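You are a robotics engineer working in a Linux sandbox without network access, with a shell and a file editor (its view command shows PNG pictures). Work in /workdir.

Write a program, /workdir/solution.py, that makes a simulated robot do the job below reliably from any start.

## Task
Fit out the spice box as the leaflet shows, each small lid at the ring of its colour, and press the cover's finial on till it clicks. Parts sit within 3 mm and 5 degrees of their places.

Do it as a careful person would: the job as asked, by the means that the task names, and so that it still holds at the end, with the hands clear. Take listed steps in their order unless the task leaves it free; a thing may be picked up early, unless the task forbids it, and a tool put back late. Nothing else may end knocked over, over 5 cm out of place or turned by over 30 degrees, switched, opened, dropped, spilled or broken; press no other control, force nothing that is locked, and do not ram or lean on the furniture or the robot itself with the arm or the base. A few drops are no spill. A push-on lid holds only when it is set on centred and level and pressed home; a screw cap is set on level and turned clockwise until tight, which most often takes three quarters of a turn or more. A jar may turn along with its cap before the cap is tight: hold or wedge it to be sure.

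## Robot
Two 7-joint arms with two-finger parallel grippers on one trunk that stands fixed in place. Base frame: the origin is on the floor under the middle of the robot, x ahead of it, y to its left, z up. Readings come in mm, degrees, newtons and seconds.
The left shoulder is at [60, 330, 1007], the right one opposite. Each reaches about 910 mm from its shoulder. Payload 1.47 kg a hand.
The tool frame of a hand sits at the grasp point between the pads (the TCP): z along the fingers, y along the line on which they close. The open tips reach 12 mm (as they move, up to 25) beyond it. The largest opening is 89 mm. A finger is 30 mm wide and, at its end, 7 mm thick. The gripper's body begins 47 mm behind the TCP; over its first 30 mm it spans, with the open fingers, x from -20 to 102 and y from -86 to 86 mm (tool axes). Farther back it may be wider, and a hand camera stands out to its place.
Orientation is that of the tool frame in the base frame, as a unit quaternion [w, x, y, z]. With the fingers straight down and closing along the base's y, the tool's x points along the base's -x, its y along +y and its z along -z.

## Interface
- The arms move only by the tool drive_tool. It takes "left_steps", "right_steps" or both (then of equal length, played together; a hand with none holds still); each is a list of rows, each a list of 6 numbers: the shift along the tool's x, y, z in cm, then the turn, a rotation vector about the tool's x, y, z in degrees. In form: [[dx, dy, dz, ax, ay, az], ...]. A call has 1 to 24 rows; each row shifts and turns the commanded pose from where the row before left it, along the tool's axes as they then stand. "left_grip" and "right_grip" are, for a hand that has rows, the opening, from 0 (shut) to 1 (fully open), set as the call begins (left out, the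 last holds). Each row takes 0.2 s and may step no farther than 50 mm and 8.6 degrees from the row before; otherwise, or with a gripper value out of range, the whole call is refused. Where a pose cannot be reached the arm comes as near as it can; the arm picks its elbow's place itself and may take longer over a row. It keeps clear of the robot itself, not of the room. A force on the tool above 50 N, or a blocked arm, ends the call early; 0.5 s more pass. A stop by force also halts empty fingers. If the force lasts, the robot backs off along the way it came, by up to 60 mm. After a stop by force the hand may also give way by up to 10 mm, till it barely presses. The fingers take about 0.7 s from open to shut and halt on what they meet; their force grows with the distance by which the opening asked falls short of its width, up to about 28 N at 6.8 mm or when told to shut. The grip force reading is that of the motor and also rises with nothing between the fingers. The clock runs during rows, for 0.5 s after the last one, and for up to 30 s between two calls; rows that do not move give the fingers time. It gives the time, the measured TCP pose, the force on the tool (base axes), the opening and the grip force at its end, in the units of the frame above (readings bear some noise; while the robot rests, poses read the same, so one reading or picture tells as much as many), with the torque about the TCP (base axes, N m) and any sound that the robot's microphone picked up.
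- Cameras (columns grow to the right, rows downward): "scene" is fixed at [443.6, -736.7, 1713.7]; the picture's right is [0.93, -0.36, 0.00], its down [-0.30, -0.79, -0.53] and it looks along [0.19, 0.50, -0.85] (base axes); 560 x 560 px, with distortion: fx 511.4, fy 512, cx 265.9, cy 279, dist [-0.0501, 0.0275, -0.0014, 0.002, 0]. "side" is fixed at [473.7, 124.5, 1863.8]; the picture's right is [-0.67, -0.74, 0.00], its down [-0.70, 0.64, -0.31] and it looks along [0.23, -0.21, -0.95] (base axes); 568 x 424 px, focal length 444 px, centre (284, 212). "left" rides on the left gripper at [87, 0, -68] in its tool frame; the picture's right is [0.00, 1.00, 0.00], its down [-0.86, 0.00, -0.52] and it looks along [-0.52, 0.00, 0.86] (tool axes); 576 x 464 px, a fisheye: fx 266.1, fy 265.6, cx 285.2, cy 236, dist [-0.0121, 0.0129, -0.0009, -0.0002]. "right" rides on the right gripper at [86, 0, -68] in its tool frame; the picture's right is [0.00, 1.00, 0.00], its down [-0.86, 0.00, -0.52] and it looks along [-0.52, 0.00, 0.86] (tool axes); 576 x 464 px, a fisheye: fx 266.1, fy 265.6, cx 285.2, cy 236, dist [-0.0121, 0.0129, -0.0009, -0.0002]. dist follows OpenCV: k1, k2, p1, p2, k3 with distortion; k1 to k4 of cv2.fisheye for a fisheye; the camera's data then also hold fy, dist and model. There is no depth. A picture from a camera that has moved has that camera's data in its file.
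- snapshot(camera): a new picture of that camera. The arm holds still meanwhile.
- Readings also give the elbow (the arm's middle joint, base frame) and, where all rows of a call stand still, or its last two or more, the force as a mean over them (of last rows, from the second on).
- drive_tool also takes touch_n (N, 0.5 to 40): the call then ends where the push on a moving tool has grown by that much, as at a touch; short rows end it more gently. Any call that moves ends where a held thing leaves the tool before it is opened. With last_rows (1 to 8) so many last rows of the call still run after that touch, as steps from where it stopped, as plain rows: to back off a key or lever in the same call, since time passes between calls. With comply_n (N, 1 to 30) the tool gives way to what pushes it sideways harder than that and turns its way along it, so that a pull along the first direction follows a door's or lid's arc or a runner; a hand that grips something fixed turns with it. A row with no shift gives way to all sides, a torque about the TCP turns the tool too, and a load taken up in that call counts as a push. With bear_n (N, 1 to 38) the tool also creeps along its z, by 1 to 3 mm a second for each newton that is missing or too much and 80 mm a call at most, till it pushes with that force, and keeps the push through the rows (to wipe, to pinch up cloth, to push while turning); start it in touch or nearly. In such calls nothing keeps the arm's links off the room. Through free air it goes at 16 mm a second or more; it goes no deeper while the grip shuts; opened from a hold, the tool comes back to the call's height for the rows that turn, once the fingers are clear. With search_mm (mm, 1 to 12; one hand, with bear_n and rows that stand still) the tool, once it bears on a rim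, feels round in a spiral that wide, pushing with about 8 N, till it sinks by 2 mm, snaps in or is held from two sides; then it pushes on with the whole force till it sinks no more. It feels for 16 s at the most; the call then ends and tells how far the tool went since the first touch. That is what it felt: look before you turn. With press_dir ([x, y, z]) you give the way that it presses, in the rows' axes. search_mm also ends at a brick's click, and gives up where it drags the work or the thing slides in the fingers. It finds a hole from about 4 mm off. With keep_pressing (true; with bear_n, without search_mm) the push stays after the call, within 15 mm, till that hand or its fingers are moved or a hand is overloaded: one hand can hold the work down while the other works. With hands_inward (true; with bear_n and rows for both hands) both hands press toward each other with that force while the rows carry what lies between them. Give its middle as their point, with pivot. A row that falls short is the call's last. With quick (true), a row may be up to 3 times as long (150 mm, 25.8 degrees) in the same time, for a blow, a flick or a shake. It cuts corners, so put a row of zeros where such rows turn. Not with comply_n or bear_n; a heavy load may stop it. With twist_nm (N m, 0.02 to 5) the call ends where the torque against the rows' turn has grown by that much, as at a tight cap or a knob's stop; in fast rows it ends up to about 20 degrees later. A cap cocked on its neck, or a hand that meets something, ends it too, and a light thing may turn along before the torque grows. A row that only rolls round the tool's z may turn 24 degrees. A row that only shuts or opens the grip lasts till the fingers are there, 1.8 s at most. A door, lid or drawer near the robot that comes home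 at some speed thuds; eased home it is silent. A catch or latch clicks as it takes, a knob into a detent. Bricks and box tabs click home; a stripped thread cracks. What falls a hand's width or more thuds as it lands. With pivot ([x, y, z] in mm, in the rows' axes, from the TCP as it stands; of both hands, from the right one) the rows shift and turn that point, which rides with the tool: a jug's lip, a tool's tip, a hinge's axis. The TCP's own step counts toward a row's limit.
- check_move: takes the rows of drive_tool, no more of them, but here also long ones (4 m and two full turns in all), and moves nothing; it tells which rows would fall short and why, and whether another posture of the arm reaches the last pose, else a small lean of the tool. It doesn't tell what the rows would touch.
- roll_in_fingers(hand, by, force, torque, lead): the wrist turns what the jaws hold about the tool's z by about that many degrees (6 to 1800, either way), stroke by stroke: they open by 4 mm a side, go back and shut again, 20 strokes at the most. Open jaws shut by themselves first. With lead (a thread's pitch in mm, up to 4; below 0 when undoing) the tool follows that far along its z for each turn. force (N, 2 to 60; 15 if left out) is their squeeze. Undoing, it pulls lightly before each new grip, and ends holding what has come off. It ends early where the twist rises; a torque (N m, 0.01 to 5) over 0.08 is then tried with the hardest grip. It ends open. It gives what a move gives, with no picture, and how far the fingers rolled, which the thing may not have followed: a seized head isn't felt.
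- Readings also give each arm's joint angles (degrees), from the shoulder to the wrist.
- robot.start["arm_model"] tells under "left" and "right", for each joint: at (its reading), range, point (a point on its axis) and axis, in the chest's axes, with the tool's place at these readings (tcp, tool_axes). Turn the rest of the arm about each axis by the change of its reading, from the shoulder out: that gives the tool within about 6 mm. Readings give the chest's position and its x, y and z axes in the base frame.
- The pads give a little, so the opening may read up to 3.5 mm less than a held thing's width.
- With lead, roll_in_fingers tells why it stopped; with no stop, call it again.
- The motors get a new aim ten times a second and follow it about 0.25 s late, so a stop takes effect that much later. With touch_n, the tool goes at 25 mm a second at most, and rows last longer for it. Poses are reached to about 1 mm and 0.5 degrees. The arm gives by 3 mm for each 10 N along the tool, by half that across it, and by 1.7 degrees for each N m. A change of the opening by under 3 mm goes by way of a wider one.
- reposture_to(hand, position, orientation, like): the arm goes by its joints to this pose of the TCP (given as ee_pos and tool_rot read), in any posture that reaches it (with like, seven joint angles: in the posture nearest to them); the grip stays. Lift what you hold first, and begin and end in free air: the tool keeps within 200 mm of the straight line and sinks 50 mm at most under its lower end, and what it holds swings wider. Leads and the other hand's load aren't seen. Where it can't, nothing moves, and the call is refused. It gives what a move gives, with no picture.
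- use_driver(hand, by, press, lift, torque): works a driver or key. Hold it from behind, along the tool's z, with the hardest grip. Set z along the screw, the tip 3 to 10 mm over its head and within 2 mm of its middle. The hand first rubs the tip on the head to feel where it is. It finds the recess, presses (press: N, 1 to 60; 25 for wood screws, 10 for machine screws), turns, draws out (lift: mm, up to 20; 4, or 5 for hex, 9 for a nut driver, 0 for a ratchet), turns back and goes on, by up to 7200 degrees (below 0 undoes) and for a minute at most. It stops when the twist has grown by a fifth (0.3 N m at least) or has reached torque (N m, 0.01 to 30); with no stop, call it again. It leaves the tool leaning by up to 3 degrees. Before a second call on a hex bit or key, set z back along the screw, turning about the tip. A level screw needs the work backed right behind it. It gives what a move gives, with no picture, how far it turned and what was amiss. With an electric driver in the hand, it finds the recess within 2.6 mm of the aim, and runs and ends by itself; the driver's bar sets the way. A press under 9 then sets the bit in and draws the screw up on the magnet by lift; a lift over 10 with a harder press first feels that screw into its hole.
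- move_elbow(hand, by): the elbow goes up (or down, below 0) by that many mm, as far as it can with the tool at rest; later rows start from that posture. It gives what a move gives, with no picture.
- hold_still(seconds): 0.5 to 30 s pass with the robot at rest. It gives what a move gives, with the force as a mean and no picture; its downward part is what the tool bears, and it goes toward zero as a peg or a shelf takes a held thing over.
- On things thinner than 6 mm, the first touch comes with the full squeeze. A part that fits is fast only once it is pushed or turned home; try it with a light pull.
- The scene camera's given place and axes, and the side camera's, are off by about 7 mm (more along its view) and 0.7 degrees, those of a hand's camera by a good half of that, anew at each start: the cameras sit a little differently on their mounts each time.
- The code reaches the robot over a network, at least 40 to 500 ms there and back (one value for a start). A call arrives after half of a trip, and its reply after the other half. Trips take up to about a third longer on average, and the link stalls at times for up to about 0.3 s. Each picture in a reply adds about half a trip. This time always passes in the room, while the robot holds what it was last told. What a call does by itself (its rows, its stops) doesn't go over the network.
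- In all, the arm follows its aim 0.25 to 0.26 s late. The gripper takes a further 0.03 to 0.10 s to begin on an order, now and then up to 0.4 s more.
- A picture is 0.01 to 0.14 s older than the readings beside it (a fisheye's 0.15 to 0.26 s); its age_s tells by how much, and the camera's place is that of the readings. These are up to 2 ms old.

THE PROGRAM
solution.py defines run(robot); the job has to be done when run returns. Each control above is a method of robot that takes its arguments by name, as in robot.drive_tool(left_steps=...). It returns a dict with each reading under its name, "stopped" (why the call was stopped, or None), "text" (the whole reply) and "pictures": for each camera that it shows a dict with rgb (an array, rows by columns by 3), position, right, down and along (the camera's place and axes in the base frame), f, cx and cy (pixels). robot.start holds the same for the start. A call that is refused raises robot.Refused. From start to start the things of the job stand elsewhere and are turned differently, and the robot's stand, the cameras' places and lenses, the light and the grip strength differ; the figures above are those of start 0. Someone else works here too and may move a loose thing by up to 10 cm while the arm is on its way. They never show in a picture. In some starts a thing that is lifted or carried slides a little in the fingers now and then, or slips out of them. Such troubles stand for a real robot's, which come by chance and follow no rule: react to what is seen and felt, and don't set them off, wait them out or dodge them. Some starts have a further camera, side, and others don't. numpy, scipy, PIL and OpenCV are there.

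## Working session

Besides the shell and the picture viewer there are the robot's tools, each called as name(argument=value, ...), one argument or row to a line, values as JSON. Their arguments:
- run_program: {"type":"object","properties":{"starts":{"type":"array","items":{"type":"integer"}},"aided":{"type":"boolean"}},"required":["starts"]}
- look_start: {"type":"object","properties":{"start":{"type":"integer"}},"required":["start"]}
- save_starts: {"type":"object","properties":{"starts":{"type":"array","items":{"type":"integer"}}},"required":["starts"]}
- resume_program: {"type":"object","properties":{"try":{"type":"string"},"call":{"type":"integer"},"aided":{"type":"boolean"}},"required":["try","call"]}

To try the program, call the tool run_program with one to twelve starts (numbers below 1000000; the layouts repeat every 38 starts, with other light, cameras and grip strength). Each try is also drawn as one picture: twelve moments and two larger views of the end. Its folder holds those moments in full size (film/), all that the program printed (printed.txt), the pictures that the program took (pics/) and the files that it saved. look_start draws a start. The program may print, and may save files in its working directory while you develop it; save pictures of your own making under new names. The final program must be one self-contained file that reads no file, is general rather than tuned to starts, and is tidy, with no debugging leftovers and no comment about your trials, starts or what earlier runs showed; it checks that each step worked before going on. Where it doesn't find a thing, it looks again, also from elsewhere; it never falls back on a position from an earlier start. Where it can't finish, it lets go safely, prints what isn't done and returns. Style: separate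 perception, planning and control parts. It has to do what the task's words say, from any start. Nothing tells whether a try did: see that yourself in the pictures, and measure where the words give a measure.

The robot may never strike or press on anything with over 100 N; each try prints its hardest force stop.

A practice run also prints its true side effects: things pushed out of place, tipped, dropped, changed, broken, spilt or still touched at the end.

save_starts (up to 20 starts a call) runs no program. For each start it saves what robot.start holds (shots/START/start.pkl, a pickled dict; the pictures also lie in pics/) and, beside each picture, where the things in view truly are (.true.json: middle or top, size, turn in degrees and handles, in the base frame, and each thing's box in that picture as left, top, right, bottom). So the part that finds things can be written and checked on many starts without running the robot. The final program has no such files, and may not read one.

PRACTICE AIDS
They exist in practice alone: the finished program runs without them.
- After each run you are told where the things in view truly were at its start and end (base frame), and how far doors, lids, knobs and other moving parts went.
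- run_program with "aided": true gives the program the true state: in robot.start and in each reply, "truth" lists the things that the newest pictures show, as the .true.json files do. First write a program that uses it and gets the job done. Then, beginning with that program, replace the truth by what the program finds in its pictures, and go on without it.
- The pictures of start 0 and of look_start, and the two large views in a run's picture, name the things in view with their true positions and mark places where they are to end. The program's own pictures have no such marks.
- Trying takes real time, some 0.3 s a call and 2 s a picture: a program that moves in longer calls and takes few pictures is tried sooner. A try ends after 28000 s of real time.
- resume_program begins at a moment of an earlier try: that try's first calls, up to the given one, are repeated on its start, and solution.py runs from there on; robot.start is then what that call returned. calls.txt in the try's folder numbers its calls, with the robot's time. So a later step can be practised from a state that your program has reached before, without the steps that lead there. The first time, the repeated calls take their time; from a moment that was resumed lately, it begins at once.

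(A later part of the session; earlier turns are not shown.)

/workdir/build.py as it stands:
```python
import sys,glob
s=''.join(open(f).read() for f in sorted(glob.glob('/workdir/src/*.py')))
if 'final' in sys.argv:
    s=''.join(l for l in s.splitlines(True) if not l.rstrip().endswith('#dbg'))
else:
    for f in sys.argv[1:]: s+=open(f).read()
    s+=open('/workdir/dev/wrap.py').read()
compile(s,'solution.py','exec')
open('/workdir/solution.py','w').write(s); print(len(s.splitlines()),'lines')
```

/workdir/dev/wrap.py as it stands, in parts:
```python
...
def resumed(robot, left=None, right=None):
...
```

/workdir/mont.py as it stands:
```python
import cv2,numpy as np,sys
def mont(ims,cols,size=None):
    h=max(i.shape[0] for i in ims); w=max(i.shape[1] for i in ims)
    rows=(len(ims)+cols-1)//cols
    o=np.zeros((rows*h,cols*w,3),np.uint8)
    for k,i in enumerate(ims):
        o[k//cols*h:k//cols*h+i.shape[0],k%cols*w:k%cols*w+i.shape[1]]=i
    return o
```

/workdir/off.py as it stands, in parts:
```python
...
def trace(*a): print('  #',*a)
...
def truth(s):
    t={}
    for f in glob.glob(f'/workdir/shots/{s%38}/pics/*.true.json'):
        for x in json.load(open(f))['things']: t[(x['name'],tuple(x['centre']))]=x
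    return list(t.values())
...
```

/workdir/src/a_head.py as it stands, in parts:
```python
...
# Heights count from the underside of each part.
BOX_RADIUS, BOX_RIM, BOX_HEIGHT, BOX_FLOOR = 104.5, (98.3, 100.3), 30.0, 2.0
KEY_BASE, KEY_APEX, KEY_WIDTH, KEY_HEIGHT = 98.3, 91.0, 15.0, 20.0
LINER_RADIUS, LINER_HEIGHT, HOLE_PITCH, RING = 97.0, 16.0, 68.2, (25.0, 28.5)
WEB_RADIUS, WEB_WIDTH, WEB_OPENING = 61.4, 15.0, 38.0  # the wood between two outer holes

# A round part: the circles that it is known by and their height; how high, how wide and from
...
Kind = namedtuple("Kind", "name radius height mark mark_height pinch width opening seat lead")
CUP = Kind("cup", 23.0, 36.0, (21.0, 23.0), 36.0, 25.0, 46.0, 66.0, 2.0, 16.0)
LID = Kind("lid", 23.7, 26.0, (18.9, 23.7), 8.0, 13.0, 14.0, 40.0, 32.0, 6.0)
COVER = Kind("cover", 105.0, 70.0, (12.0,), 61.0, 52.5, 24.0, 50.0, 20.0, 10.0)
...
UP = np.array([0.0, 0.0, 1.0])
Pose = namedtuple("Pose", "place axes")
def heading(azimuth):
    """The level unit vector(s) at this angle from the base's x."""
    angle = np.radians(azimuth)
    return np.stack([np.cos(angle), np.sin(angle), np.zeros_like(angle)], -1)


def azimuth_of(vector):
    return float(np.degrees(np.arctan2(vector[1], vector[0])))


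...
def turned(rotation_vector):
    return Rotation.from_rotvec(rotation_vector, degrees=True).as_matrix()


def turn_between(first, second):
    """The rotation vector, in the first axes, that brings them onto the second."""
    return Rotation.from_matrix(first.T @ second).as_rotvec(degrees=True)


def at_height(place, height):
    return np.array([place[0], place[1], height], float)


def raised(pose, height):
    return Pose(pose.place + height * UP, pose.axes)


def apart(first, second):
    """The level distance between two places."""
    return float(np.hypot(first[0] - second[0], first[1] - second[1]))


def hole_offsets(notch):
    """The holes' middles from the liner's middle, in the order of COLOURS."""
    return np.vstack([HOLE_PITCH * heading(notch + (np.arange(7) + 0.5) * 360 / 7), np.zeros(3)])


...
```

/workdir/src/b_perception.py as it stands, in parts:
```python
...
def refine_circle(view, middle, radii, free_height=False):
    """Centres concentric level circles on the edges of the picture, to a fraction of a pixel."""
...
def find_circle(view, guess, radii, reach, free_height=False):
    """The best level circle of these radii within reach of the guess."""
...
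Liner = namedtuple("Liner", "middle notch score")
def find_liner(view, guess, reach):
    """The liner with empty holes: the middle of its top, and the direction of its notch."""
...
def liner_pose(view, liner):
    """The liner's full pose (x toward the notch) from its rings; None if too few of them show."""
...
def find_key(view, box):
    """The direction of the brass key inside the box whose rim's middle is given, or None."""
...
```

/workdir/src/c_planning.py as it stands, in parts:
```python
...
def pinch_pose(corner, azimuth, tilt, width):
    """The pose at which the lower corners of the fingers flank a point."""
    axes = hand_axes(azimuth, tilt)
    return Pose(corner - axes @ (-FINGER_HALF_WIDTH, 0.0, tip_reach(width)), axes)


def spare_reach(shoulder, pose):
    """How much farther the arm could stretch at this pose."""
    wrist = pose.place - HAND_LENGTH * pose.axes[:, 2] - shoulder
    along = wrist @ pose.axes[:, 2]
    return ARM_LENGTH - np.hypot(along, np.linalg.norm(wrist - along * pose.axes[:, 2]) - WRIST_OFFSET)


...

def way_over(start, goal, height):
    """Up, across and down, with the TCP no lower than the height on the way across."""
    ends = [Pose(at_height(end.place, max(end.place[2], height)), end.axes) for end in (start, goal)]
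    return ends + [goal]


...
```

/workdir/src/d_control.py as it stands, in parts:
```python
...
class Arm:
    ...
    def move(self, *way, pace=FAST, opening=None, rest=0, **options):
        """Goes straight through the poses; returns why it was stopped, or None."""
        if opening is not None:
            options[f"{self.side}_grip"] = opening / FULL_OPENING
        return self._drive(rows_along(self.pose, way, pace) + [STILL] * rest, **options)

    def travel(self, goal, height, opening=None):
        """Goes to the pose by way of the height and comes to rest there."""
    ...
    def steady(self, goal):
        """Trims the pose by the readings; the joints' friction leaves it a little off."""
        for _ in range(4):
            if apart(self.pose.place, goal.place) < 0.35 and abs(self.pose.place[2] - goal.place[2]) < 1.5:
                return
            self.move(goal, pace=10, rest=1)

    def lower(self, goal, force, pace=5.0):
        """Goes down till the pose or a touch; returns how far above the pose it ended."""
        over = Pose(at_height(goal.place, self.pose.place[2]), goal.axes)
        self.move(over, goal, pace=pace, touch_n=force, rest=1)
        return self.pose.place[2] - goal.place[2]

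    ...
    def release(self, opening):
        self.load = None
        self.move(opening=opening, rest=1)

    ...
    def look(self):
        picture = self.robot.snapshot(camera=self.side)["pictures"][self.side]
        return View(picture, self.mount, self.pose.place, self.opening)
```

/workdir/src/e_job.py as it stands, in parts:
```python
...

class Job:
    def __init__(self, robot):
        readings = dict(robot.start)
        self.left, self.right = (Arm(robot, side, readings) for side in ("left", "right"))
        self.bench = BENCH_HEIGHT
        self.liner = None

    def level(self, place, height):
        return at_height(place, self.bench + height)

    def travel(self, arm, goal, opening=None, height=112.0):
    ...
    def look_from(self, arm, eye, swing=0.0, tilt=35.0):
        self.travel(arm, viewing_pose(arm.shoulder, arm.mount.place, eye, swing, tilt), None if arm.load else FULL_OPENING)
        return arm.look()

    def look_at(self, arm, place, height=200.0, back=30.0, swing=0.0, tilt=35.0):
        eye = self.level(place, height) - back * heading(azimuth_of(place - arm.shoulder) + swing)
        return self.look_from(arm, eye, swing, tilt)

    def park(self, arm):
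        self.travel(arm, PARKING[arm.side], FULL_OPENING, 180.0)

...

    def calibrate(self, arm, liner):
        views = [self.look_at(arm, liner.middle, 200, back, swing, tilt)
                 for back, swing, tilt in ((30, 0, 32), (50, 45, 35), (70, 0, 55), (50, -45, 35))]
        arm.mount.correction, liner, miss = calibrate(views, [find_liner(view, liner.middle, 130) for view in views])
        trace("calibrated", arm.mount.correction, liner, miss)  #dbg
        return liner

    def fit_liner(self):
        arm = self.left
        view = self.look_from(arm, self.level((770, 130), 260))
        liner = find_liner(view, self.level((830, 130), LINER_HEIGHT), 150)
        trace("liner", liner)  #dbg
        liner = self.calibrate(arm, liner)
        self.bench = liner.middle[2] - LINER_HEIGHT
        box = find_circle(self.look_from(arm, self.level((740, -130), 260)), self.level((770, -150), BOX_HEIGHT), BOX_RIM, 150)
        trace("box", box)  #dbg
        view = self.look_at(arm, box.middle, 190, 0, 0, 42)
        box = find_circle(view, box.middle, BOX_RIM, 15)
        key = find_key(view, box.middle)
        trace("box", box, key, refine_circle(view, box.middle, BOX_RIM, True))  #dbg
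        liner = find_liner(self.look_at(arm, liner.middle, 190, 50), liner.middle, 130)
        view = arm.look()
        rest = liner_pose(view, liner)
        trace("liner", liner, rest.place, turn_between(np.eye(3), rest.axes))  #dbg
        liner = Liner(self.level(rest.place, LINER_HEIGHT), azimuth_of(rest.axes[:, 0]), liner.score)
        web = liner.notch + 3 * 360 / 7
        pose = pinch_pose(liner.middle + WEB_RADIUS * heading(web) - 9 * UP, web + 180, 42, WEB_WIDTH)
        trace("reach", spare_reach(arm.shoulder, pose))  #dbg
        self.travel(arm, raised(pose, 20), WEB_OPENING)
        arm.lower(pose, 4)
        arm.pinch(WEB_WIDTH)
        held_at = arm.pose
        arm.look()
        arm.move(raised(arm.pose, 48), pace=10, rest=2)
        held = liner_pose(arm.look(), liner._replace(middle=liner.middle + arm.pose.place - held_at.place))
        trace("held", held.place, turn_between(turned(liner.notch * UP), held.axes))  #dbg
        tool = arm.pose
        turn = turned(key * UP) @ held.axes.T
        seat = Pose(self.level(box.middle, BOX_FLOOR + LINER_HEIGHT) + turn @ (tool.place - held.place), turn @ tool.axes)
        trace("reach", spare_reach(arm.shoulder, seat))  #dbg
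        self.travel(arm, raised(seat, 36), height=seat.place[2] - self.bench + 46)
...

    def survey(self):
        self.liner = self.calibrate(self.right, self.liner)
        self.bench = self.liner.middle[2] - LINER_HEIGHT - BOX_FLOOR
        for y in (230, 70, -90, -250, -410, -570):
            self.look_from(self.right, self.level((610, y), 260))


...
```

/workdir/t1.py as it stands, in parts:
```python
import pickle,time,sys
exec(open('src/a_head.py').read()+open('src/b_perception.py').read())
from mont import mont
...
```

```bash
cd /workdir; python3 - <<'EOF'
s=open('src/a_head.py').read()
s=s.replace('''WEB_RADIUS, WEB_WIDTH, WEB_OPENING = 61.4, 15.0, 38.0  # the wood between two outer holes
''','''SPAN, SPAN_DEPTH, SPAN_OPENING = 60.0, 10.0, 84.0      # the pinch in two holes with one between
''')
s=s.replace('''def apart(first''','''def composed(frame, pose):
    """A pose that is given in a frame, in the base frame."""
    return Pose(frame.place + frame.axes @ pose.place, frame.axes @ pose.axes)


def seen_from(frame, pose):
    """A pose in the base frame, in the given frame."""
    return Pose(frame.axes.T @ (pose.place - frame.place), frame.axes.T @ pose.axes)


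def apart(first''')
open('src/a_head.py','w').write(s)
s=open('src/c_planning.py').read()
s=s.replace('''def way_over(''','''def liner_pinch(shoulder, liner, seat):
    """The tool's pose in the liner's frame that serves both where it lies and at its seat, or None.

    The fingers go into two holes with one between them: a narrower pinch wedges itself out."""
    holes = hole_offsets(0.0)[:7]
    middles = (np.roll(holes, 1, axis=0) + np.roll(holes, -1, axis=0)) / 2
    for tilt, least in ((42, 20), (46, 12), (50, 2)):
        pinches = [pinch_pose(middle - SPAN_DEPTH * UP, azimuth_of(-middle), tilt, SPAN) for middle in middles]
        reaches = [min(spare_reach(shoulder, composed(frame, pinch)) for frame in (liner, seat)) for pinch in pinches]
        if max(reaches) > least:
            return pinches[int(np.argmax(reaches))]
    return None


def way_over(''')
open('src/c_planning.py','w').write(s)
s=open('src/d_control.py').read()
s=s.replace('''        for _ in range(4):
            if apart(self.pose.place, goal.place) < 0.35 and abs(self.pose.place[2] - goal.place[2]) < 1.5:
                return
            self.move(goal, pace=10, rest=1)
''','''        for _ in range(4):
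            miss = goal.place - self.pose.place
            if np.hypot(*miss[:2]) < 0.5 and abs(miss[2]) < 2.0:
                return
            share = 1.0 if np.linalg.norm(miss) > 2.0 else 0.5
            self.move(Pose(self.pose.place + share * miss, goal.axes), pace=10, rest=1)
''')
open('src/d_control.py','w').write(s)
s=open('src/e_job.py').read()
a=s.index('    def look_at'); b=s.index('    def park')
s=s[:a]+'''    def look_at(self, arm, place, height=200.0, back=40.0, aside=0.0, swing=0.0, tilt=35.0):
        ahead = azimuth_of(place - arm.shoulder) + swing
        return self.look_from(arm, self.level(place, height) - back * heading(ahead) + aside * heading(ahead + 90), swing, tilt)

'''+s[b:]
a=s.index('    def calibrate'); b=s.index('    def survey')
s=s[:a]+'''    def calibrate(self, arm, liner):
        views = [self.look_at(arm, liner.middle, *stance) for stance in CALIBRATION_VIEWS]
        arm.mount.correction, liner, miss = calibrate(views, [find_liner(view, liner.middle, 130) for view in views])
        trace("calibrated", arm.side, arm.mount.correction, liner, miss)  #dbg
        return liner

    def fit_liner(self):
        arm = self.left
        view = self.look_from(arm, self.level((770, 130), 260))
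        liner = find_liner(view, self.level((830, 130), LINER_HEIGHT), 150)
        trace("liner", liner)  #dbg
        liner = self.calibrate(arm, liner)
        self.bench = liner.middle[2] - LINER_HEIGHT
        box = find_circle(self.look_from(arm, self.level((740, -130), 260)), self.level((770, -150), BOX_HEIGHT), BOX_RIM, 150)
        trace("box", box)  #dbg
        view = self.look_at(arm, box.middle, 200, 45, 0, -15, 36)
        box = find_circle(view, box.middle, BOX_RIM, 15)
        key = find_key(view, box.middle)
        trace("box", box, key, refine_circle(view, box.middle, BOX_RIM, True))  #dbg
        seat = Pose(self.level(box.middle, BOX_FLOOR + LINER_HEIGHT), turned(key * UP))
        view = self.look_at(arm, liner.middle, 190, 50)
        lying = liner_pose(view, find_liner(view, liner.middle, 130))
        trace("liner", lying.place, turn_between(np.eye(3), lying.axes))  #dbg
        lying = Pose(self.level(lying.place, LINER_HEIGHT), turned(azimuth_of(lying.axes[:, 0]) * UP))
        pinch = liner_pinch(arm.shoulder, lying, seat)
        pose = composed(lying, pinch)
        trace("reach", spare_reach(arm.shoulder, pose), spare_reach(arm.shoulder, composed(seat, pinch)), pose.axes[:, 2])  #dbg
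        self.travel(arm, raised(pose, 22), SPAN_OPENING, 70)
        arm.lower(pose, 4)
        arm.pinch(SPAN)
        arm.move(raised(arm.pose, 45), pace=10)
        self.travel(arm, raised(composed(seat, pinch), 36), height=arm.pose.place[2] - self.bench)
        held = liner_pose(arm.look(), Liner(seat.place + 36 * UP, key, 0))
        trace("held", held.place - seat.place, turn_between(seat.axes, held.axes))  #dbg
        pose = composed(seat, seen_from(held, arm.pose))
        arm.steady(raised(pose, 32))
        gap = arm.lower(raised(pose, -2), 4, 3) - 2
        held = liner_pose(arm.look(), Liner(seat.place + gap * UP, key, 0))
        trace("gap", gap, held.place - seat.place, turn_between(seat.axes, held.axes))  #dbg
        arm.release(SPAN_OPENING)
        view = self.look_at(arm, box.middle)
        self.liner = find_liner(view, seat.place, 30)
        held = liner_pose(view, self.liner)
        trace("seated", held.place - seat.place, turn_between(seat.axes, held.axes))  #dbg
        self.park(arm)

'''+s[b:]
s=s.replace('''

class Job:''','''# Height, way back, way aside, swing and tilt of the views that a camera is calibrated by.
CALIBRATION_VIEWS = ((200, 30, 0, 0, 30), (200, 50, -70, 40, 35), (200, 70, 70, 15, 48),
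                     (260, 110, 0, 0, 42), (200, 70, -70, -15, 48), (200, 50, 70, -40, 35))


class Job:''',1)
open('src/e_job.py','w').write(s)
EOF
cat > t2.py <<'EOF'
from off import *
sh=np.array([60,330,1007.])
for s in range(38):
    t={x['name']:x for x in truth(s)}
    b,l=t['spice box'],t['wooden liner']
    seat=Pose(at_height(b['centre'],758),turned((b['yaw']+90)*UP)); ly=Pose(at_height(l['centre'],756),turned((l['yaw']+90)*UP))
    p=liner_pinch(sh,ly,seat)
    far=sum(np.hypot(x['centre'][0]-60,x['centre'][1]+330)>845 for x in truth(s) if x['name']=='spice cup')
    print(s,b['centre'][:2],b['yaw']+90,None if p is None else (round(np.degrees(np.arccos(-p.axes[2,2]))),round(spare_reach(sh,composed(ly,p))),round(spare_reach(sh,composed(seat,p)))),far,end=' | ' if s%2==0 else '\n')
EOF
python3 t2.py; python3 build.py
```

```text
0 [770.0, -150.0] 0.0 (42, 66, 42) 0 | 1 [770.0, -150.0] 0.0 (42, 85, 42) 1
2 [777.0, -150.0] -1.0 (42, 129, 35) 2 | 3 [770.0, -150.0] 0.0 (42, 94, 42) 1
4 [792.0, -149.0] -2.0 (42, 55, 22) 1 | 5 [770.0, -153.0] -1.0 (42, 129, 40) 0
6 [770.0, -150.0] 0.0 (42, 128, 42) 0 | 7 [770.0, -150.0] 0.0 (42, 129, 42) 1
8 [770.0, -150.0] 0.0 (42, 100, 42) 0 | 9 [777.0, -148.0] 1.0 (42, 90, 38) 1
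10 [749.0, -154.0] 0.0 (42, 81, 58) 1 | 11 [770.0, -150.0] 0.0 (42, 128, 42) 1
12 [770.0, -150.0] 0.0 (42, 111, 42) 0 | 13 [807.0, -150.0] 1.0 (46, 81, 19) 0
14 [770.0, -150.0] 0.0 (42, 77, 42) 1 | 15 [756.0, -151.0] 0.0 (42, 113, 53) 2
16 [770.0, -150.0] 0.0 (42, 113, 42) 0 | 17 [770.0, -150.0] 0.0 (42, 118, 42) 2
18 [731.0, -150.0] -1.0 (42, 55, 74) 1 | 19 [770.0, -150.0] 0.0 (42, 108, 42) 0
20 [819.0, -137.0] 7.0 (46, 132, 20) 0 | 21 [769.0, -150.0] -3.0 (42, 71, 40) 1
22 [768.0, -151.0] -2.0 (42, 127, 41) 1 | 23 [770.0, -150.0] 0.0 (42, 121, 42) 1
24 [813.0, -148.0] -2.0 (50, 142, 18) 1 | 25 [815.0, -154.0] 3.0 (46, 105, 12) 0
26 [770.0, -150.0] 0.0 (42, 99, 42) 2 | 27 [754.0, -152.0] 1.0 (42, 124, 56) 1
28 [819.0, -154.0] -2.0 (50, 119, 10) 0 | 29 [770.0, -150.0] 0.0 (42, 96, 42) 1
30 [797.0, -150.0] 2.0 (42, 98, 21) 1 | 31 [744.0, -148.0] -2.0 (42, 72, 63) 1
32 [814.0, -145.0] 5.0 (46, 103, 19) 2 | 33 [770.0, -150.0] 0.0 (42, 129, 42) 1
34 [745.0, -149.0] 2.0 (42, 56, 65) 1 | 35 [811.0, -146.0] -4.0 (50, 67, 18) 2
36 [770.0, -150.0] 0.0 (42, 79, 42) 1 | 37 [782.0, -153.0] 1.0 (42, 112, 31) 0
761 lines
```

run_program(
  starts=[0,28,32],
  aided=true,
)

```text
start 0: the program ran to its end; ended at 102 s after 64 calls; force stops 0; side effects: none; picture: runs/010_start0/film.png
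truly, at the start (base frame, mm): spice box middle [770.0, -150.0, 755.0], turned -90.0 degrees; wooden liner middle [873.0, 129.0, 748.0], turned -64.0 degrees; spice cup middle [584.0, 243.0, 758.0], turned -67.0 degrees; white cup lid middle [655.0, -383.0, 753.0], turned -85.0 degrees; spice cup middle [570.0, 164.0, 758.0], turned -79.0 degrees; red cup lid middle [578.0, -459.0, 753.0], turned -105.0 degrees; spice cup middle [569.0, 88.0, 758.0], turned -95.0 degrees; orange cup lid middle [660.0, -570.0, 753.0], turned -93.0 degrees; spice cup middle [588.0, 17.0, 758.0], turned -87.0 degrees; yellow cup lid middle [568.0, -285.0, 753.0], turned -93.0 degrees; spice cup middle [661.0, 248.0, 758.0], turned -91.0 degrees; green cup lid middle [657.0, -479.0, 753.0], turned -80.0 degrees; spice cup middle [684.0, 172.0, 758.0], turned -112.0 degrees; blue cup lid middle [578.0, -566.0, 753.0], turned -62.0 degrees; spice cup middle [699.0, 72.0, 758.0], turned -74.0 degrees; purple cup lid middle [568.0, -373.0, 753.0], turned -93.0 degrees
truly, at the end (base frame, mm): spice box middle [769.0, -150.0, 755.0], turned -90.0 degrees; wooden liner middle [768.0, -150.0, 752.0], turned -90.0 degrees; spice cup middle [584.0, 243.0, 758.0], turned -67.0 degrees; white cup lid middle [655.0, -383.0, 753.0], turned -85.0 degrees; spice cup middle [570.0, 164.0, 758.0], turned -79.0 degrees; red cup lid middle [578.0, -459.0, 753.0], turned -105.0 degrees; spice cup middle [569.0, 88.0, 758.0], turned -95.0 degrees; orange cup lid middle [660.0, -570.0, 753.0], turned -93.0 degrees; spice cup middle [588.0, 17.0, 758.0], turned -87.0 degrees; yellow cup lid middle [568.0, -285.0, 753.0], turned -93.0 degrees; spice cup middle [661.0, 248.0, 758.0], turned -91.0 degrees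; green cup lid middle [657.0, -479.0, 753.0], turned -80.0 degrees; spice cup middle [684.0, 172.0, 758.0], turned -112.0 degrees; blue cup lid middle [578.0, -566.0, 753.0], turned -62.0 degrees; spice cup middle [699.0, 72.0, 758.0], turned -74.0 degrees; purple cup lid middle [568.0, -373.0, 753.0], turned -93.0 degrees
real 123 cpu 11 clock 101.5 calls 64

start 28: the program ran to its end; ended at 54 s after 29 calls; force stops 0; side effects: none; picture: runs/010_start28/film.png
truly, at the start (base frame, mm): spice box middle [819.0, -154.0, 755.0], turned -92.0 degrees; wooden liner middle [835.0, 146.0, 748.0], turned -62.0 degrees; spice cup middle [596.0, 306.0, 758.0], turned -92.0 degrees; white cup lid middle [651.0, -393.0, 753.0], turned -96.0 degrees; spice cup middle [591.0, 162.0, 758.0], turned -77.0 degrees; red cup lid middle [574.0, -483.0, 753.0], turned -101.0 degrees; spice cup middle [562.0, 92.0, 758.0], turned -86.0 degrees; orange cup lid middle [652.0, -583.0, 753.0], turned -80.0 degrees; spice cup middle [618.0, -110.0, 758.0], turned -118.0 degrees; yellow cup lid middle [567.0, -269.0, 753.0], turned -95.0 degrees; spice cup middle [648.0, 239.0, 758.0], turned -84.0 degrees; green cup lid middle [652.0, -469.0, 753.0], turned -90.0 degrees; spice cup middle [663.0, 156.0, 758.0], turned -90.0 degrees; blue cup lid middle [576.0, -599.0, 753.0], turned -82.0 degrees; spice cup middle [582.0, -20.0, 758.0], turned -107.0 degrees; purple cup lid middle [576.0, -363.0, 753.0], turned -91.0 degrees
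truly, at the end (base frame, mm): spice box middle [819.0, -154.0, 755.0], turned -92.0 degrees; wooden liner middle [831.0, 46.0, 759.0], turned -72.0 degrees; spice cup middle [596.0, 306.0, 758.0], turned -92.0 degrees; white cup lid middle [651.0, -393.0, 753.0], turned -96.0 degrees; spice cup middle [591.0, 162.0, 758.0], turned -77.0 degrees; red cup lid middle [574.0, -483.0, 753.0], turned -101.0 degrees; spice cup middle [562.0, 92.0, 758.0], turned -86.0 degrees; orange cup lid middle [652.0, -583.0, 753.0], turned -80.0 degrees; spice cup middle [618.0, -110.0, 758.0], turned -118.0 degrees; yellow cup lid middle [567.0, -269.0, 753.0], turned -95.0 degrees; spice cup middle [648.0, 239.0, 758.0], turned -84.0 degrees; green cup lid middle [652.0, -469.0, 753.0], turned -90.0 degrees; spice cup middle [663.0, 156.0, 758.0], turned -90.0 degrees; blue cup lid middle [576.0, -599.0, 753.0], turned -82.0 degrees; spice cup middle [582.0, -20.0, 758.0], turned -107.0 degrees; purple cup lid middle [576.0, -363.0, 753.0], turned -91.0 degrees
Traceback (most recent call last):
  File "solution.py", line 747, in run
    _run(spy)
    ~~~~^^^^^
  File "solution.py", line 702, in run
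    job.fit_liner()
    ~~~~~~~~~~~~~^^
  File "solution.py", line 677, in fit_liner
    self.travel(arm, raised(composed(seat, pinch), 36), height=arm.pose.place[2] - self.bench)
    ~~~~~~~~~~~^^^^^^^^^^^^^^^^^^^^^^^^^^^^^^^^^^^^^^^^^^^^^^^^^^^^^^^^^^^^^^^^^^^^^^^^^^^^^^^
  File "solution.py", line 628, in travel
    arm.travel(goal, self.bench + height, opening)
    ~~~~~~~~~~^^^^^^^^^^^^^^^^^^^^^^^^^^^^^^^^^^^^
  File "solution.py", line 565, in travel
    stopped = self.move(*way, pace=CARRYING if self.load else FAST, opening=opening, rest=2)
  File "solution.py", line 559, in move
    return self._drive(rows_along(self.pose, way, pace) + [STILL] * rest, **options)
           ~~~~~~~~~~~^^^^^^^^^^^^^^^^^^^^^^^^^^^^^^^^^^^^^^^^^^^^^^^^^^^^^^^^^^^^^^
  File "solution.py", line 550, in _drive
    raise Slipped("it slipped out of the fingers")
<run_path>.Slipped: it slipped out of the fingers
real 62 cpu 6 clock 53.6 calls 29

start 32: the program ran to its end; ended at 131 s after 62 calls; force stops 0; side effects: none; picture: runs/010_start32/film.png
truly, at the start (base frame, mm): spice box middle [814.0, -145.0, 755.0], turned -85.0 degrees; wooden liner middle [837.0, 112.0, 748.0], turned -66.0 degrees; spice cup middle [634.0, 306.0, 758.0], turned -74.0 degrees; white cup lid middle [662.0, -363.0, 753.0], turned -93.0 degrees; spice cup middle [595.0, 179.0, 758.0], turned -103.0 degrees; red cup lid middle [573.0, -461.0, 753.0], turned -82.0 degrees; spice cup middle [583.0, 75.0, 758.0], turned -81.0 degrees; orange cup lid middle [657.0, -526.0, 753.0], turned -79.0 degrees; spice cup middle [574.0, -33.0, 758.0], turned -95.0 degrees; yellow cup lid middle [580.0, -201.0, 753.0], turned -97.0 degrees; spice cup middle [704.0, 290.0, 758.0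], turned -94.0 degrees; green cup lid middle [655.0, -453.0, 753.0], turned -92.0 degrees; spice cup middle [664.0, 146.0, 758.0], turned -92.0 degrees; blue cup lid middle [591.0, -605.0, 753.0], turned -78.0 degrees; spice cup middle [653.0, 76.0, 758.0], turned -99.0 degrees; purple cup lid middle [559.0, -292.0, 753.0], turned -89.0 degrees
truly, at the end (base frame, mm): spice box middle [815.0, -145.0, 755.0], turned -85.0 degrees; wooden liner middle [815.0, -146.0, 752.0], turned -84.0 degrees; spice cup middle [634.0, 306.0, 758.0], turned -74.0 degrees; white cup lid middle [662.0, -363.0, 753.0], turned -93.0 degrees; spice cup middle [595.0, 179.0, 758.0], turned -103.0 degrees; red cup lid middle [573.0, -461.0, 753.0], turned -82.0 degrees; spice cup middle [583.0, 75.0, 758.0], turned -81.0 degrees; orange cup lid middle [657.0, -526.0, 753.0], turned -79.0 degrees; spice cup middle [574.0, -33.0, 758.0], turned -95.0 degrees; yellow cup lid middle [580.0, -201.0, 753.0], turned -97.0 degrees; spice cup middle [704.0, 290.0, 758.0], turned -94.0 degrees; green cup lid middle [655.0, -453.0, 753.0], turned -92.0 degrees; spice cup middle [664.0, 146.0, 758.0], turned -92.0 degrees; blue cup lid middle [591.0, -605.0, 753.0], turned -78.0 degrees; spice cup middle [653.0, 76.0, 758.0], turned -99.0 degrees; purple cup lid middle [559.0, -292.0, 753.0], turned -89.0 degrees
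real 136 cpu 11 clock 130.1 calls 62
```

```bash
cd /workdir; cat > lg.sh <<'EOF'
#!/bin/bash
# lg.sh dir from to
awk -v a=$2 -v b=$3 '{ if ($1 ~ /^[0-9]+$/) n=$1; if (n>=a && n<=b) print }' runs/$1/log.txt | grep -v ' snap ' | sed 's/  */ /g; s/np.float64//g; s/array//g; s/\(\.[0-9][0-9]\)[0-9]*/\1/g' | cut -c1-${4:-190}
EOF
chmod +x lg.sh; ./lg.sh 010_start0 18 40; echo; ./lg.sh 010_start28 18 29 | head -20; echo;  ./lg.sh 010_start32 18 38;  grep calibrated runs/010_*/log.txt | sed 's/  */ /g; s/np.float64//g; s/array//g; s/\(\.[0-9][0-9]\)[0-9]*/\1/g'; python3 -c "
import cv2,glob
from mont import mont
ims=[cv2.imread(f) for f in sorted(glob.glob('runs/010_start0/pics/*left.png'))[-5:]]+[cv2.imread(sorted(glob.glob('runs/010_start28/film/*'))[-1])]
ims[-1]=cv2.resize(ims[-1],(576,464))
cv2.imwrite('v/a.png',mont(ims,3))"; ls runs/010_start28/film
```

```text
 # calibrated left [-6.73 -1.84 2.49 -0.1 0.37 -0.18] Liner(middle=([873.43, 129.18, 756.53]), notch=(25.63), score=0.87) 0.34
19 36.7 l 13 {'grip': 1.0} [713.4, -109.7, 894.2] n[-1. 2.8 0.8][ 0. -0. 0.2] F [-0.6, 1.3, -0.3] o 88.8 0.0 [ 10 54 37 71 -49 32 26] 
 # box Circle(middle=([ 770.42, -149.26, 770.53]), score=0.69)
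21 38.7 l 6 {'grip': 1.0} [720.4, -95.2, 832.5] n[-1.2 0.7 -0.5][-0. -0.1 -0.1] F [0.1, 0.0, 0.1] o 88.8 0.1 [ 2 64 45 71 -50 26 5] 
 # box Circle(middle=([ 769.51, -149.71, 770.53]), score=0.73) 0.79 [ 769.53 -149.73 770.48]
23 41.9 l 12 {'grip': 1.0} [797.1, 149.1, 825.6] n[2.4 1.1 0.7][-0.1 -0.1 -0.1] F [-0.2, 0.3, 0.5] o 88.8 0.1 [ -9 53 29 81 -52 20 33] 
 # liner [873.59 128.96 756.88] [-0.22 0.04 25.58]
 # reach 65.01 43.58 [ 0.6 -0.29 -0.74]
25 44.4 l 6 {'grip': 0.94} [830.3, 148.6, 794.0] n[-0.2 1. 0.9][-0. -0.2 0.1] F [-0.3, 0.3, 1.0] o 84.1 0.1 [-14 66 35 72 -53 12 14] 
26 46.6 l 8 {'touch_n': 4} [833.5, 147.6, 770.9] n[ 0.4 -0.1 0. ][ 0. -0.3 0.2] F [-0.3, 1.1, 0.4] o 84.1 0.1 [-12 70 34 70 -53 10 14] 
27 48.3 l 1 {'grip': 0.0} [833.9, 148.2, 771.5] n[0.8 0.5 0.6][-0.1 -0.1 0.4] F [-0.9, 0.4, 0.1] o 59.7 26.8 [-12 70 34 70 -52 11 14] 
28 49.8 l 5 [832.5, 147.3, 815.9] n[-0.6 -0.3 0. ][ 0.1 -0.1 0.2] F [0.3, -0.1, -2.1] o 59.2 24.2 [-14 64 36 73 -50 14 12] 
29 53.6 l 16 [742.0, -114.7, 811.3] n[ 1.4 -0.4 1. ][-0. -0.2 0.1] F [-0.3, 0.3, -1.6] o 59.2 24.7 [ 4 73 47 63 -52 21 0] 
 # held [-0.88 0.46 30.82] [ 2.29 1.63 -1.92]
31 55.0 l 2 [741.6, -114.4, 809.9] n[1.4 0.1 0.1][ 0. 0. -0.] F [-0.4, -0.3, -2.4] o 59.2 24.1 [ 4 73 44 65 -53 15 5] 
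32 55.9 l 2 [741.7, -115.5, 809.9] n[ 1.7 -0.5 -0.2][-0.1 -0.2 0.3] F [-0.4, 0.4, -0.7] o 59.2 24.4 [ 4 72 43 65 -54 14 6] 
33 56.9 l 2 [740.8, -114.2, 810.3] n[1.1 0.6 0. ][-0.2 -0.2 0.1] F [-0.4, -0.1, -2.7] o 59.2 24.3 [ 4 72 44 66 -54 15 5] 
34 57.9 l 2 [741.5, -115.7, 810.8] n[ 1.7 -0.3 0.5][-0.2 -0.3 -0.1] F [0.4, 0.7, -1.3] o 59.2 24.8 [ 4 72 44 65 -54 15 5] 
35 60.3 l 15 {'touch_n': 4} [740.9, -115.4, 795.5] n[0. 0. 0.][0. 0. 0.] F [0.3, -0.3, -1.5] o 59.2 23.5 [ 5 74 42 64 -54 14 6] row 10 (left hand): the force on the tool changed by as much a
 # gap 17.18 [-0.83 -0.14 14.62] [ 2.25 2.64 -0.49]
37 61.7 l 1 {'grip': 0.94} [740.8, -115.4, 795.9] n[-0.1 0. 0.4][-0. -0.1 0. ] F [-0.6, 0.2, 0.1] o 84.3 0.0 [ 5 74 42 64 -54 14 6] 
38 64.3 l 10 {'grip': 1.0} [708.8, -109.5, 834.2] n[-1.1 0.1 0.2][-0.1 0.1 -0.1] F [0.0, -0.2, 0.2] o 88.7 0.1 [ 12 58 32 73 -52 25 30] 
 # seated [-0.6 0.03 2.1 ] [-0.24 0.08 -1.12]
40 69.7 l 21 {'grip': 1.0} [432.7, 520.9, 1019.1] n[ 2.9 1.7 -1.1][-0.1 0.1 -0.2] F [-0.6, -0.4, 0.1] o 88.7 0.1 [-32 -34 4 153 16 27 -20] 

 # calibrated left [-4.94 -5.45 -2.78 0.57 0.3 0.21] Liner(middle=([835.54, 146.4 , 755.21]), notch=(28.23), score=0.87) 0.41
19 37.3 l 13 {'grip': 1.0} [710.4, -110.2, 896.5] n[-0.2 2.1 2.4][-0.1 0.1 0. ] F [-0.8, -0.5, -0.1] o 88.9 0.0 [ 7 56 42 71 -54 34 28] 
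 # box Circle(middle=([ 820.45, -151.08, 769.21]), score=0.52)
21 39.4 l 6 {'grip': 1.0} [771.6, -97.0, 831.6] n[2.4 0.9 1.1][ 0. -0.1 -0. ] F [-0.2, 0.6, 0.8] o 88.9 0.1 [ 8 75 48 49 -48 35 -3] 
 # box Circle(middle=([ 818.24, -152.99, 769.21]), score=0.54) -0.79 [ 818.23 -153.03 769.36]
23 42.6 l 12 {'grip': 1.0} [752.9, 165.8, 822.8] n[0.2 1.2 0.6][0.1 0. 0.2] F [0.9, 0.5, -0.7] o 88.9 0.0 [-14 46 29 94 -61 16 44] 
 # liner [835.54 145.91 755.37] [ 0.13 0.05 28.23]
 # reach 118.87 12.47 [ 0.7 -0.3 -0.64]
25 45.4 l 7 {'grip': 0.94} [788.6, 164.4, 790.3] n[-2.1 0.7 -1. ][-0.1 -0.1 0.1] F [-0.1, 1.1, 0.8] o 83.6 0.0 [ 9 57 -10 82 -68 -23 60] 
26 47.6 l 8 {'touch_n': 4} [793.0, 165.0, 770.6] n[ 0.1 0.6 -0.4][-0.2 -0.2 0.1] F [0.2, -0.1, 0.4] o 83.6 0.0 [ 10 61 -11 79 -65 -23 58] 
27 49.3 l 1 {'grip': 0.0} [793.2, 165.2, 770.6] n[ 0.3 0.8 -0.4][-0.3 -0.2 0.2] F [0.5, -0.8, 0.0] o 60.3 25.8 [ 10 61 -12 79 -65 -24 58] 
28 51.0 l 5 [793.3, 165.2, 816.2] n[0.3 1.1 0.2][-0.2 -0.1 0.1] F [-0.1, -0.4, -1.3] o 60.3 25.7 [ -4 55 10 82 -80 -12 59] 
29 53.6 l 16 [787.9, -34.5, 816.5] n[0. 0. 0.][0. 0. 0.] F [0.0, 0.1, -0.1] o 0.0 19.4 [ -6 75 48 67 -62 11 7] row 10 (left hand): the held thing left the tool; the commanded pose is now 
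Traceback (most recent call last):
 File "solution.py", line 747, in run
 _run(spy)
 ~~~~^^^^^
 File "solution.py", line 702, in run
 job.fit_liner()
 ~~~~~~~~~~~~~^^

 # calibrated left [ 3.98 1.82 -5.84 -0.17 -0.16 0.18] Liner(middle=([837.52, 111.95, 757.34]), notch=(23.68), score=0.82) 0.26
19 45.9 l 12 {'grip': 1.0} [714.3, -113.4, 895.4] n[-0. -0.8 -0.8][-0.2 0.1 0. ] F [0.5, 0.6, -0.2] o 88.9 0.1 [ 8 57 42 69 -54 35 28] 
 # box Circle(middle=([ 814.79, -144.72, 771.34]), score=0.68)
21 48.8 l 6 {'grip': 1.0} [764.3, -89.3, 836.7] n[ 0.6 -0.1 0.5][-0.1 0. -0. ] F [-0.5, 0.3, 0.4] o 88.9 0.0 [ 5 72 48 55 -50 34 0] 
 # box Circle(middle=([ 814.56, -145.08, 771.34]), score=0.71) 5.65 [ 814.49 -145.03 771.61]
23 52.7 l 11 {'grip': 1.0} [758.1, 134.2, 826.7] n[-0.1 0.2 0.8][-0.1 -0.1 0.1] F [0.6, -0.2, 0.2] o 88.9 0.0 [-13 49 33 91 -63 19 43] 
 # liner [837.96 112.24 757.3 ] [-0.1 -0.03 23.69]
 # reach 101.99 19.18 [ 0.64 -0.33 -0.69]
25 56.4 l 7 {'grip': 0.94} [797.3, 133.4, 793.8] n[ 0.8 -0.4 0.3][-0.3 -0. -0. ] F [-0.2, -0.2, -0.3] o 83.9 0.1 [-15 63 32 81 -68 2 30] 
26 59.1 l 8 {'touch_n': 4} [795.2, 134.7, 772.3] n[-0.5 0.1 0.2][-0. -0. -0.2] F [-0.5, 0.6, -0.5] o 83.9 0.2 [-12 64 28 79 -70 0 34] 
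27 61.2 l 1 {'grip': 0.0} [795.2, 134.3, 772.8] n[-0.5 -0.3 0.7][-0.1 -0.2 -0.1] F [0.0, -1.1, 1.5] o 60.0 27.2 [-12 64 27 79 -70 -1 34] 
28 63.4 l 5 [795.2, 133.8, 817.2] n[-0.6 -0.7 0.1][-0. -0.1 -0.2] F [0.0, 0.0, -2.6] o 59.4 26.0 [-16 59 34 83 -66 4 29] 
29 67.1 l 14 [782.9, -111.3, 810.1] n[-0.4 -0.5 -0.2][-0.1 -0.3 0.1] F [-0.9, -0.2, -1.5] o 59.4 26.2 [ 8 81 49 50 -56 21 2] 
 # held [ 0.91 -0.46 35.4 ] [-0.4 -0.13 -0.98]
31 69.4 l 2 [782.2, -111.0, 807.7] n[0.3 0. 0.5][ 0.1 -0.1 -0. ] F [1.0, 0.2, -2.2] o 59.4 26.4 [ 8 81 48 50 -56 21 4] 
32 70.9 l 2 [781.2, -111.3, 807.0] n[-0.3 -0. 0.1][-0.1 -0.2 -0.1] F [0.6, 0.1, -2.1] o 59.4 26.3 [ 8 80 47 50 -56 20 4] 
33 74.9 l 15 {'touch_n': 4} [782.4, -111.8, 776.8] n[0. 0. 0.][0. 0. 0.] F [0.6, -0.4, 0.1] o 59.4 26.4 [ 10 85 47 46 -56 19 2] row 15 (left hand): the force on the tool changed by as much a
 # gap 1.77 [ 0.84 -0.31 1.94] [-0.12 -0.04 -0.11]
35 77.4 l 1 {'grip': 0.94} [782.4, -111.9, 776.9] n[ 0. -0.1 0.1][-0.1 -0.1 -0. ] F [-0.5, 0.5, 1.1] o 83.9 0.0 [ 10 85 47 46 -55 19 2] 
36 80.3 l 10 {'grip': 1.0} [753.9, -106.8, 835.6] n[-0.1 0.3 -0.2][-0.1 0.3 0.1] F [0.7, 0.0, -0.2] o 88.9 0.1 [ 12 68 38 56 -53 34 24] 
 # seated [ 1.33 -0.51 1.92] [-0.15 -0.02 -0.11]
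38 86.8 l 21 {'grip': 1.0} [431.5, 521.7, 1018.3] n[ 0.9 1.4 -0.9][-0.3 0. 0.1] F [-0.8, -0.1, -0.6] o 88.9 0.1 [-38 -34 9 153 23 28 -25] 
runs/010_start0/log.txt: # calibrated left [-6.73 -1.84 2.49 -0.1 0.37 -0.18] Liner(middle=([873.43, 129.18, 756.53]), notch=(25.63), score=0.87) 0.34
runs/010_start0/log.txt: # calibrated right [-0.87 4.4 0.03 0.05 0.14 0.04] Liner(middle=([ 768.72, -149.72, 759.65]), notch=(-0.36), score=0.89) 0.44
runs/010_start28/log.txt: # calibrated left [-4.94 -5.45 -2.78 0.57 0.3 0.21] Liner(middle=([835.54, 146.4 , 755.21]), notch=(28.23), score=0.87) 0.41
runs/010_start32/log.txt: # calibrated left [ 3.98 1.82 -5.84 -0.17 -0.16 0.18] Liner(middle=([837.52, 111.95, 757.34]), notch=(23.68), score=0.82) 0.26
runs/010_start32/log.txt: # calibrated right [ 5.71 0.72 -0.46 -0.2 -0.15 0.39] Liner(middle=([ 815.28, -145.83, 760.06]), notch=(5.56), score=0.87) 0.26
00_0s.png
01_6s.png
02_12s.png
03_12s.png
04_18s.png
05_23s.png
06_30s.png
07_37s.png
08_43s.png
09_43s.png
10_49s.png
11_54s.png
```

View /workdir/v/a.png

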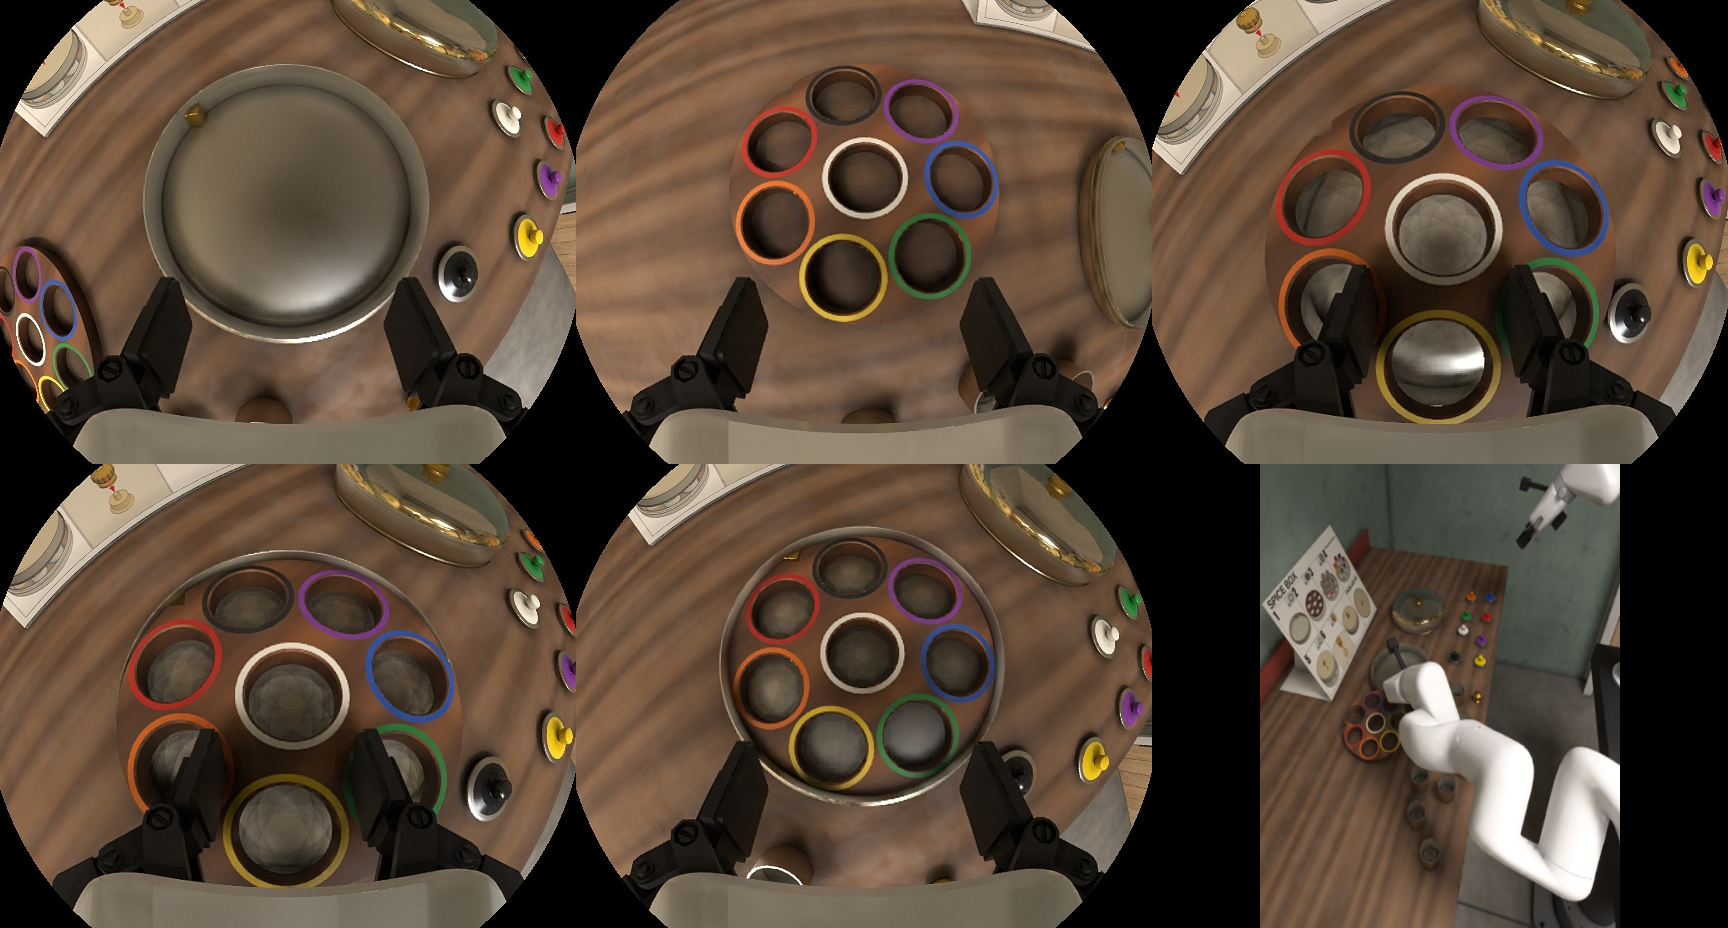

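```bash
cd /workdir; sed -i 's/(98.3, 100.3), 30.0, 2.0/(98.3, 100.3), 30.0, 4.0/; s/25.0, 46.0, 66.0, 2.0, 16.0)/25.0, 46.0, 66.0, 4.0, 16.0)/; s/13.0, 14.0, 40.0, 32.0, 6.0)/13.0, 14.0, 40.0, 34.0, 6.0)/' src/a_head.py; cat > dev/x1.py <<'EOF'

def run(robot):
    job = resumed(robot, [3.98, 1.82, -4.84, -0.17, -0.16, 0.18]); arm = job.left
    liner = Liner(np.array([837., 112, 756]), 24, 1)
    for skip, depth, tilt, ds in ((2, 7, 42, 0), (2, 10, 42, 0), (2, 12.5, 42, 0), (2, 7, 50, 0), (2, 10, 50, 0), (2, 12.5, 50, 0), (2, 10, 35, 0), (2, 10, 46, 3), (2, 10, 46, -3), (3, 10, 46, 0), (2, 14.5, 46, 0), (2, 10, 56, 0)):
        view = job.look_at(arm, liner.middle, 190, 50)
        liner = find_liner(view, liner.middle, 100); rest = liner_pose(view, liner)
        lying = Pose(job.level(rest.place, 16), turned(azimuth_of(rest.axes[:, 0]) * UP))
        holes = hole_offsets(0.0); middle = (holes[skip - 1] + holes[skip + 1]) / 2
        t = np.tan(np.radians(tilt)); az = azimuth_of(-middle)
        pinch = pinch_pose(middle - depth * UP + heading(az) * (ds - depth * (1 / t - t) / 2), az, tilt, SPAN)
        pose = composed(lying, pinch)
        job.travel(arm, raised(pose, 22), 84, 60)
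        arm.steady(raised(pose, 22))
        arm.lower(pose, 4)
        arm.move(opening=0, rest=1)
        at = arm.pose; o = arm.opening; out = []
        arm.move(raised(at, 30), pace=10, rest=1)
        for k in range(2):
            if arm.opening < 50: break
            want = composed(arm.pose, seen_from(at, lying))
            held = liner_pose(arm.look(), Liner(want.place, azimuth_of(want.axes[:, 0]), 0))
            out += [(held.place - want.place)[2].round(1), (turned(az * UP).T @ turn_between(want.axes, held.axes)).round(1), arm.opening] if held else [None]
            if k == 0:
                up = raised(at, 30); side = Pose(up.place + [0, -75, 0], up.axes); side2 = Pose(up.place + [0, 50, 25], up.axes)
                arm.move(side, side2, up, pace=25, rest=2)
        trace("=====", skip, depth, tilt, ds, "rose", (at.place - pose.place)[2].round(1), o, *out)
        if arm.opening > 50: arm.lower(at, 4)
        arm.release(84)
EOF
python3 build.py dev/x1.py
```

```text
790 lines
```

resume_program(
  try="010_start32",
  call=7,
  aided=true,
)

```text
start 32: the program ran to its end; ended at 324 s after 144 calls; force stops 0; side effects: none; picture: runs/011_start32/film.png
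truly, at the start (base frame, mm): spice box middle [814.0, -145.0, 755.0], turned -85.0 degrees; wooden liner middle [837.0, 112.0, 748.0], turned -66.0 degrees; spice cup middle [634.0, 306.0, 758.0], turned -74.0 degrees; white cup lid middle [662.0, -363.0, 753.0], turned -93.0 degrees; spice cup middle [595.0, 179.0, 758.0], turned -103.0 degrees; red cup lid middle [573.0, -461.0, 753.0], turned -82.0 degrees; spice cup middle [583.0, 75.0, 758.0], turned -81.0 degrees; orange cup lid middle [657.0, -526.0, 753.0], turned -79.0 degrees; spice cup middle [574.0, -33.0, 758.0], turned -95.0 degrees; yellow cup lid middle [580.0, -201.0, 753.0], turned -97.0 degrees; spice cup middle [704.0, 290.0, 758.0], turned -94.0 degrees; green cup lid middle [655.0, -453.0, 753.0], turned -92.0 degrees; spice cup middle [664.0, 146.0, 758.0], turned -92.0 degrees; blue cup lid middle [591.0, -605.0, 753.0], turned -78.0 degrees; spice cup middle [653.0, 76.0, 758.0], turned -99.0 degrees; purple cup lid middle [559.0, -292.0, 753.0], turned -89.0 degrees
truly, at the end (base frame, mm): spice box middle [813.0, -167.0, 755.0], turned -86.0 degrees; wooden liner middle [842.0, 108.0, 748.0], turned -75.0 degrees; spice cup middle [634.0, 306.0, 758.0], turned -74.0 degrees; white cup lid middle [662.0, -363.0, 753.0], turned -93.0 degrees; spice cup middle [595.0, 179.0, 758.0], turned -103.0 degrees; red cup lid middle [573.0, -461.0, 753.0], turned -82.0 degrees; spice cup middle [583.0, 75.0, 758.0], turned -81.0 degrees; orange cup lid middle [657.0, -526.0, 753.0], turned -79.0 degrees; spice cup middle [574.0, -33.0, 758.0], turned -95.0 degrees; yellow cup lid middle [580.0, -201.0, 753.0], turned -97.0 degrees; spice cup middle [704.0, 290.0, 758.0], turned -94.0 degrees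; green cup lid middle [655.0, -453.0, 753.0], turned -92.0 degrees; spice cup middle [664.0, 146.0, 758.0], turned -92.0 degrees; blue cup lid middle [591.0, -605.0, 753.0], turned -78.0 degrees; spice cup middle [653.0, 76.0, 758.0], turned -99.0 degrees; purple cup lid middle [559.0, -292.0, 753.0], turned -89.0 degrees
real 352 cpu 21 clock 323.9 calls 144
```

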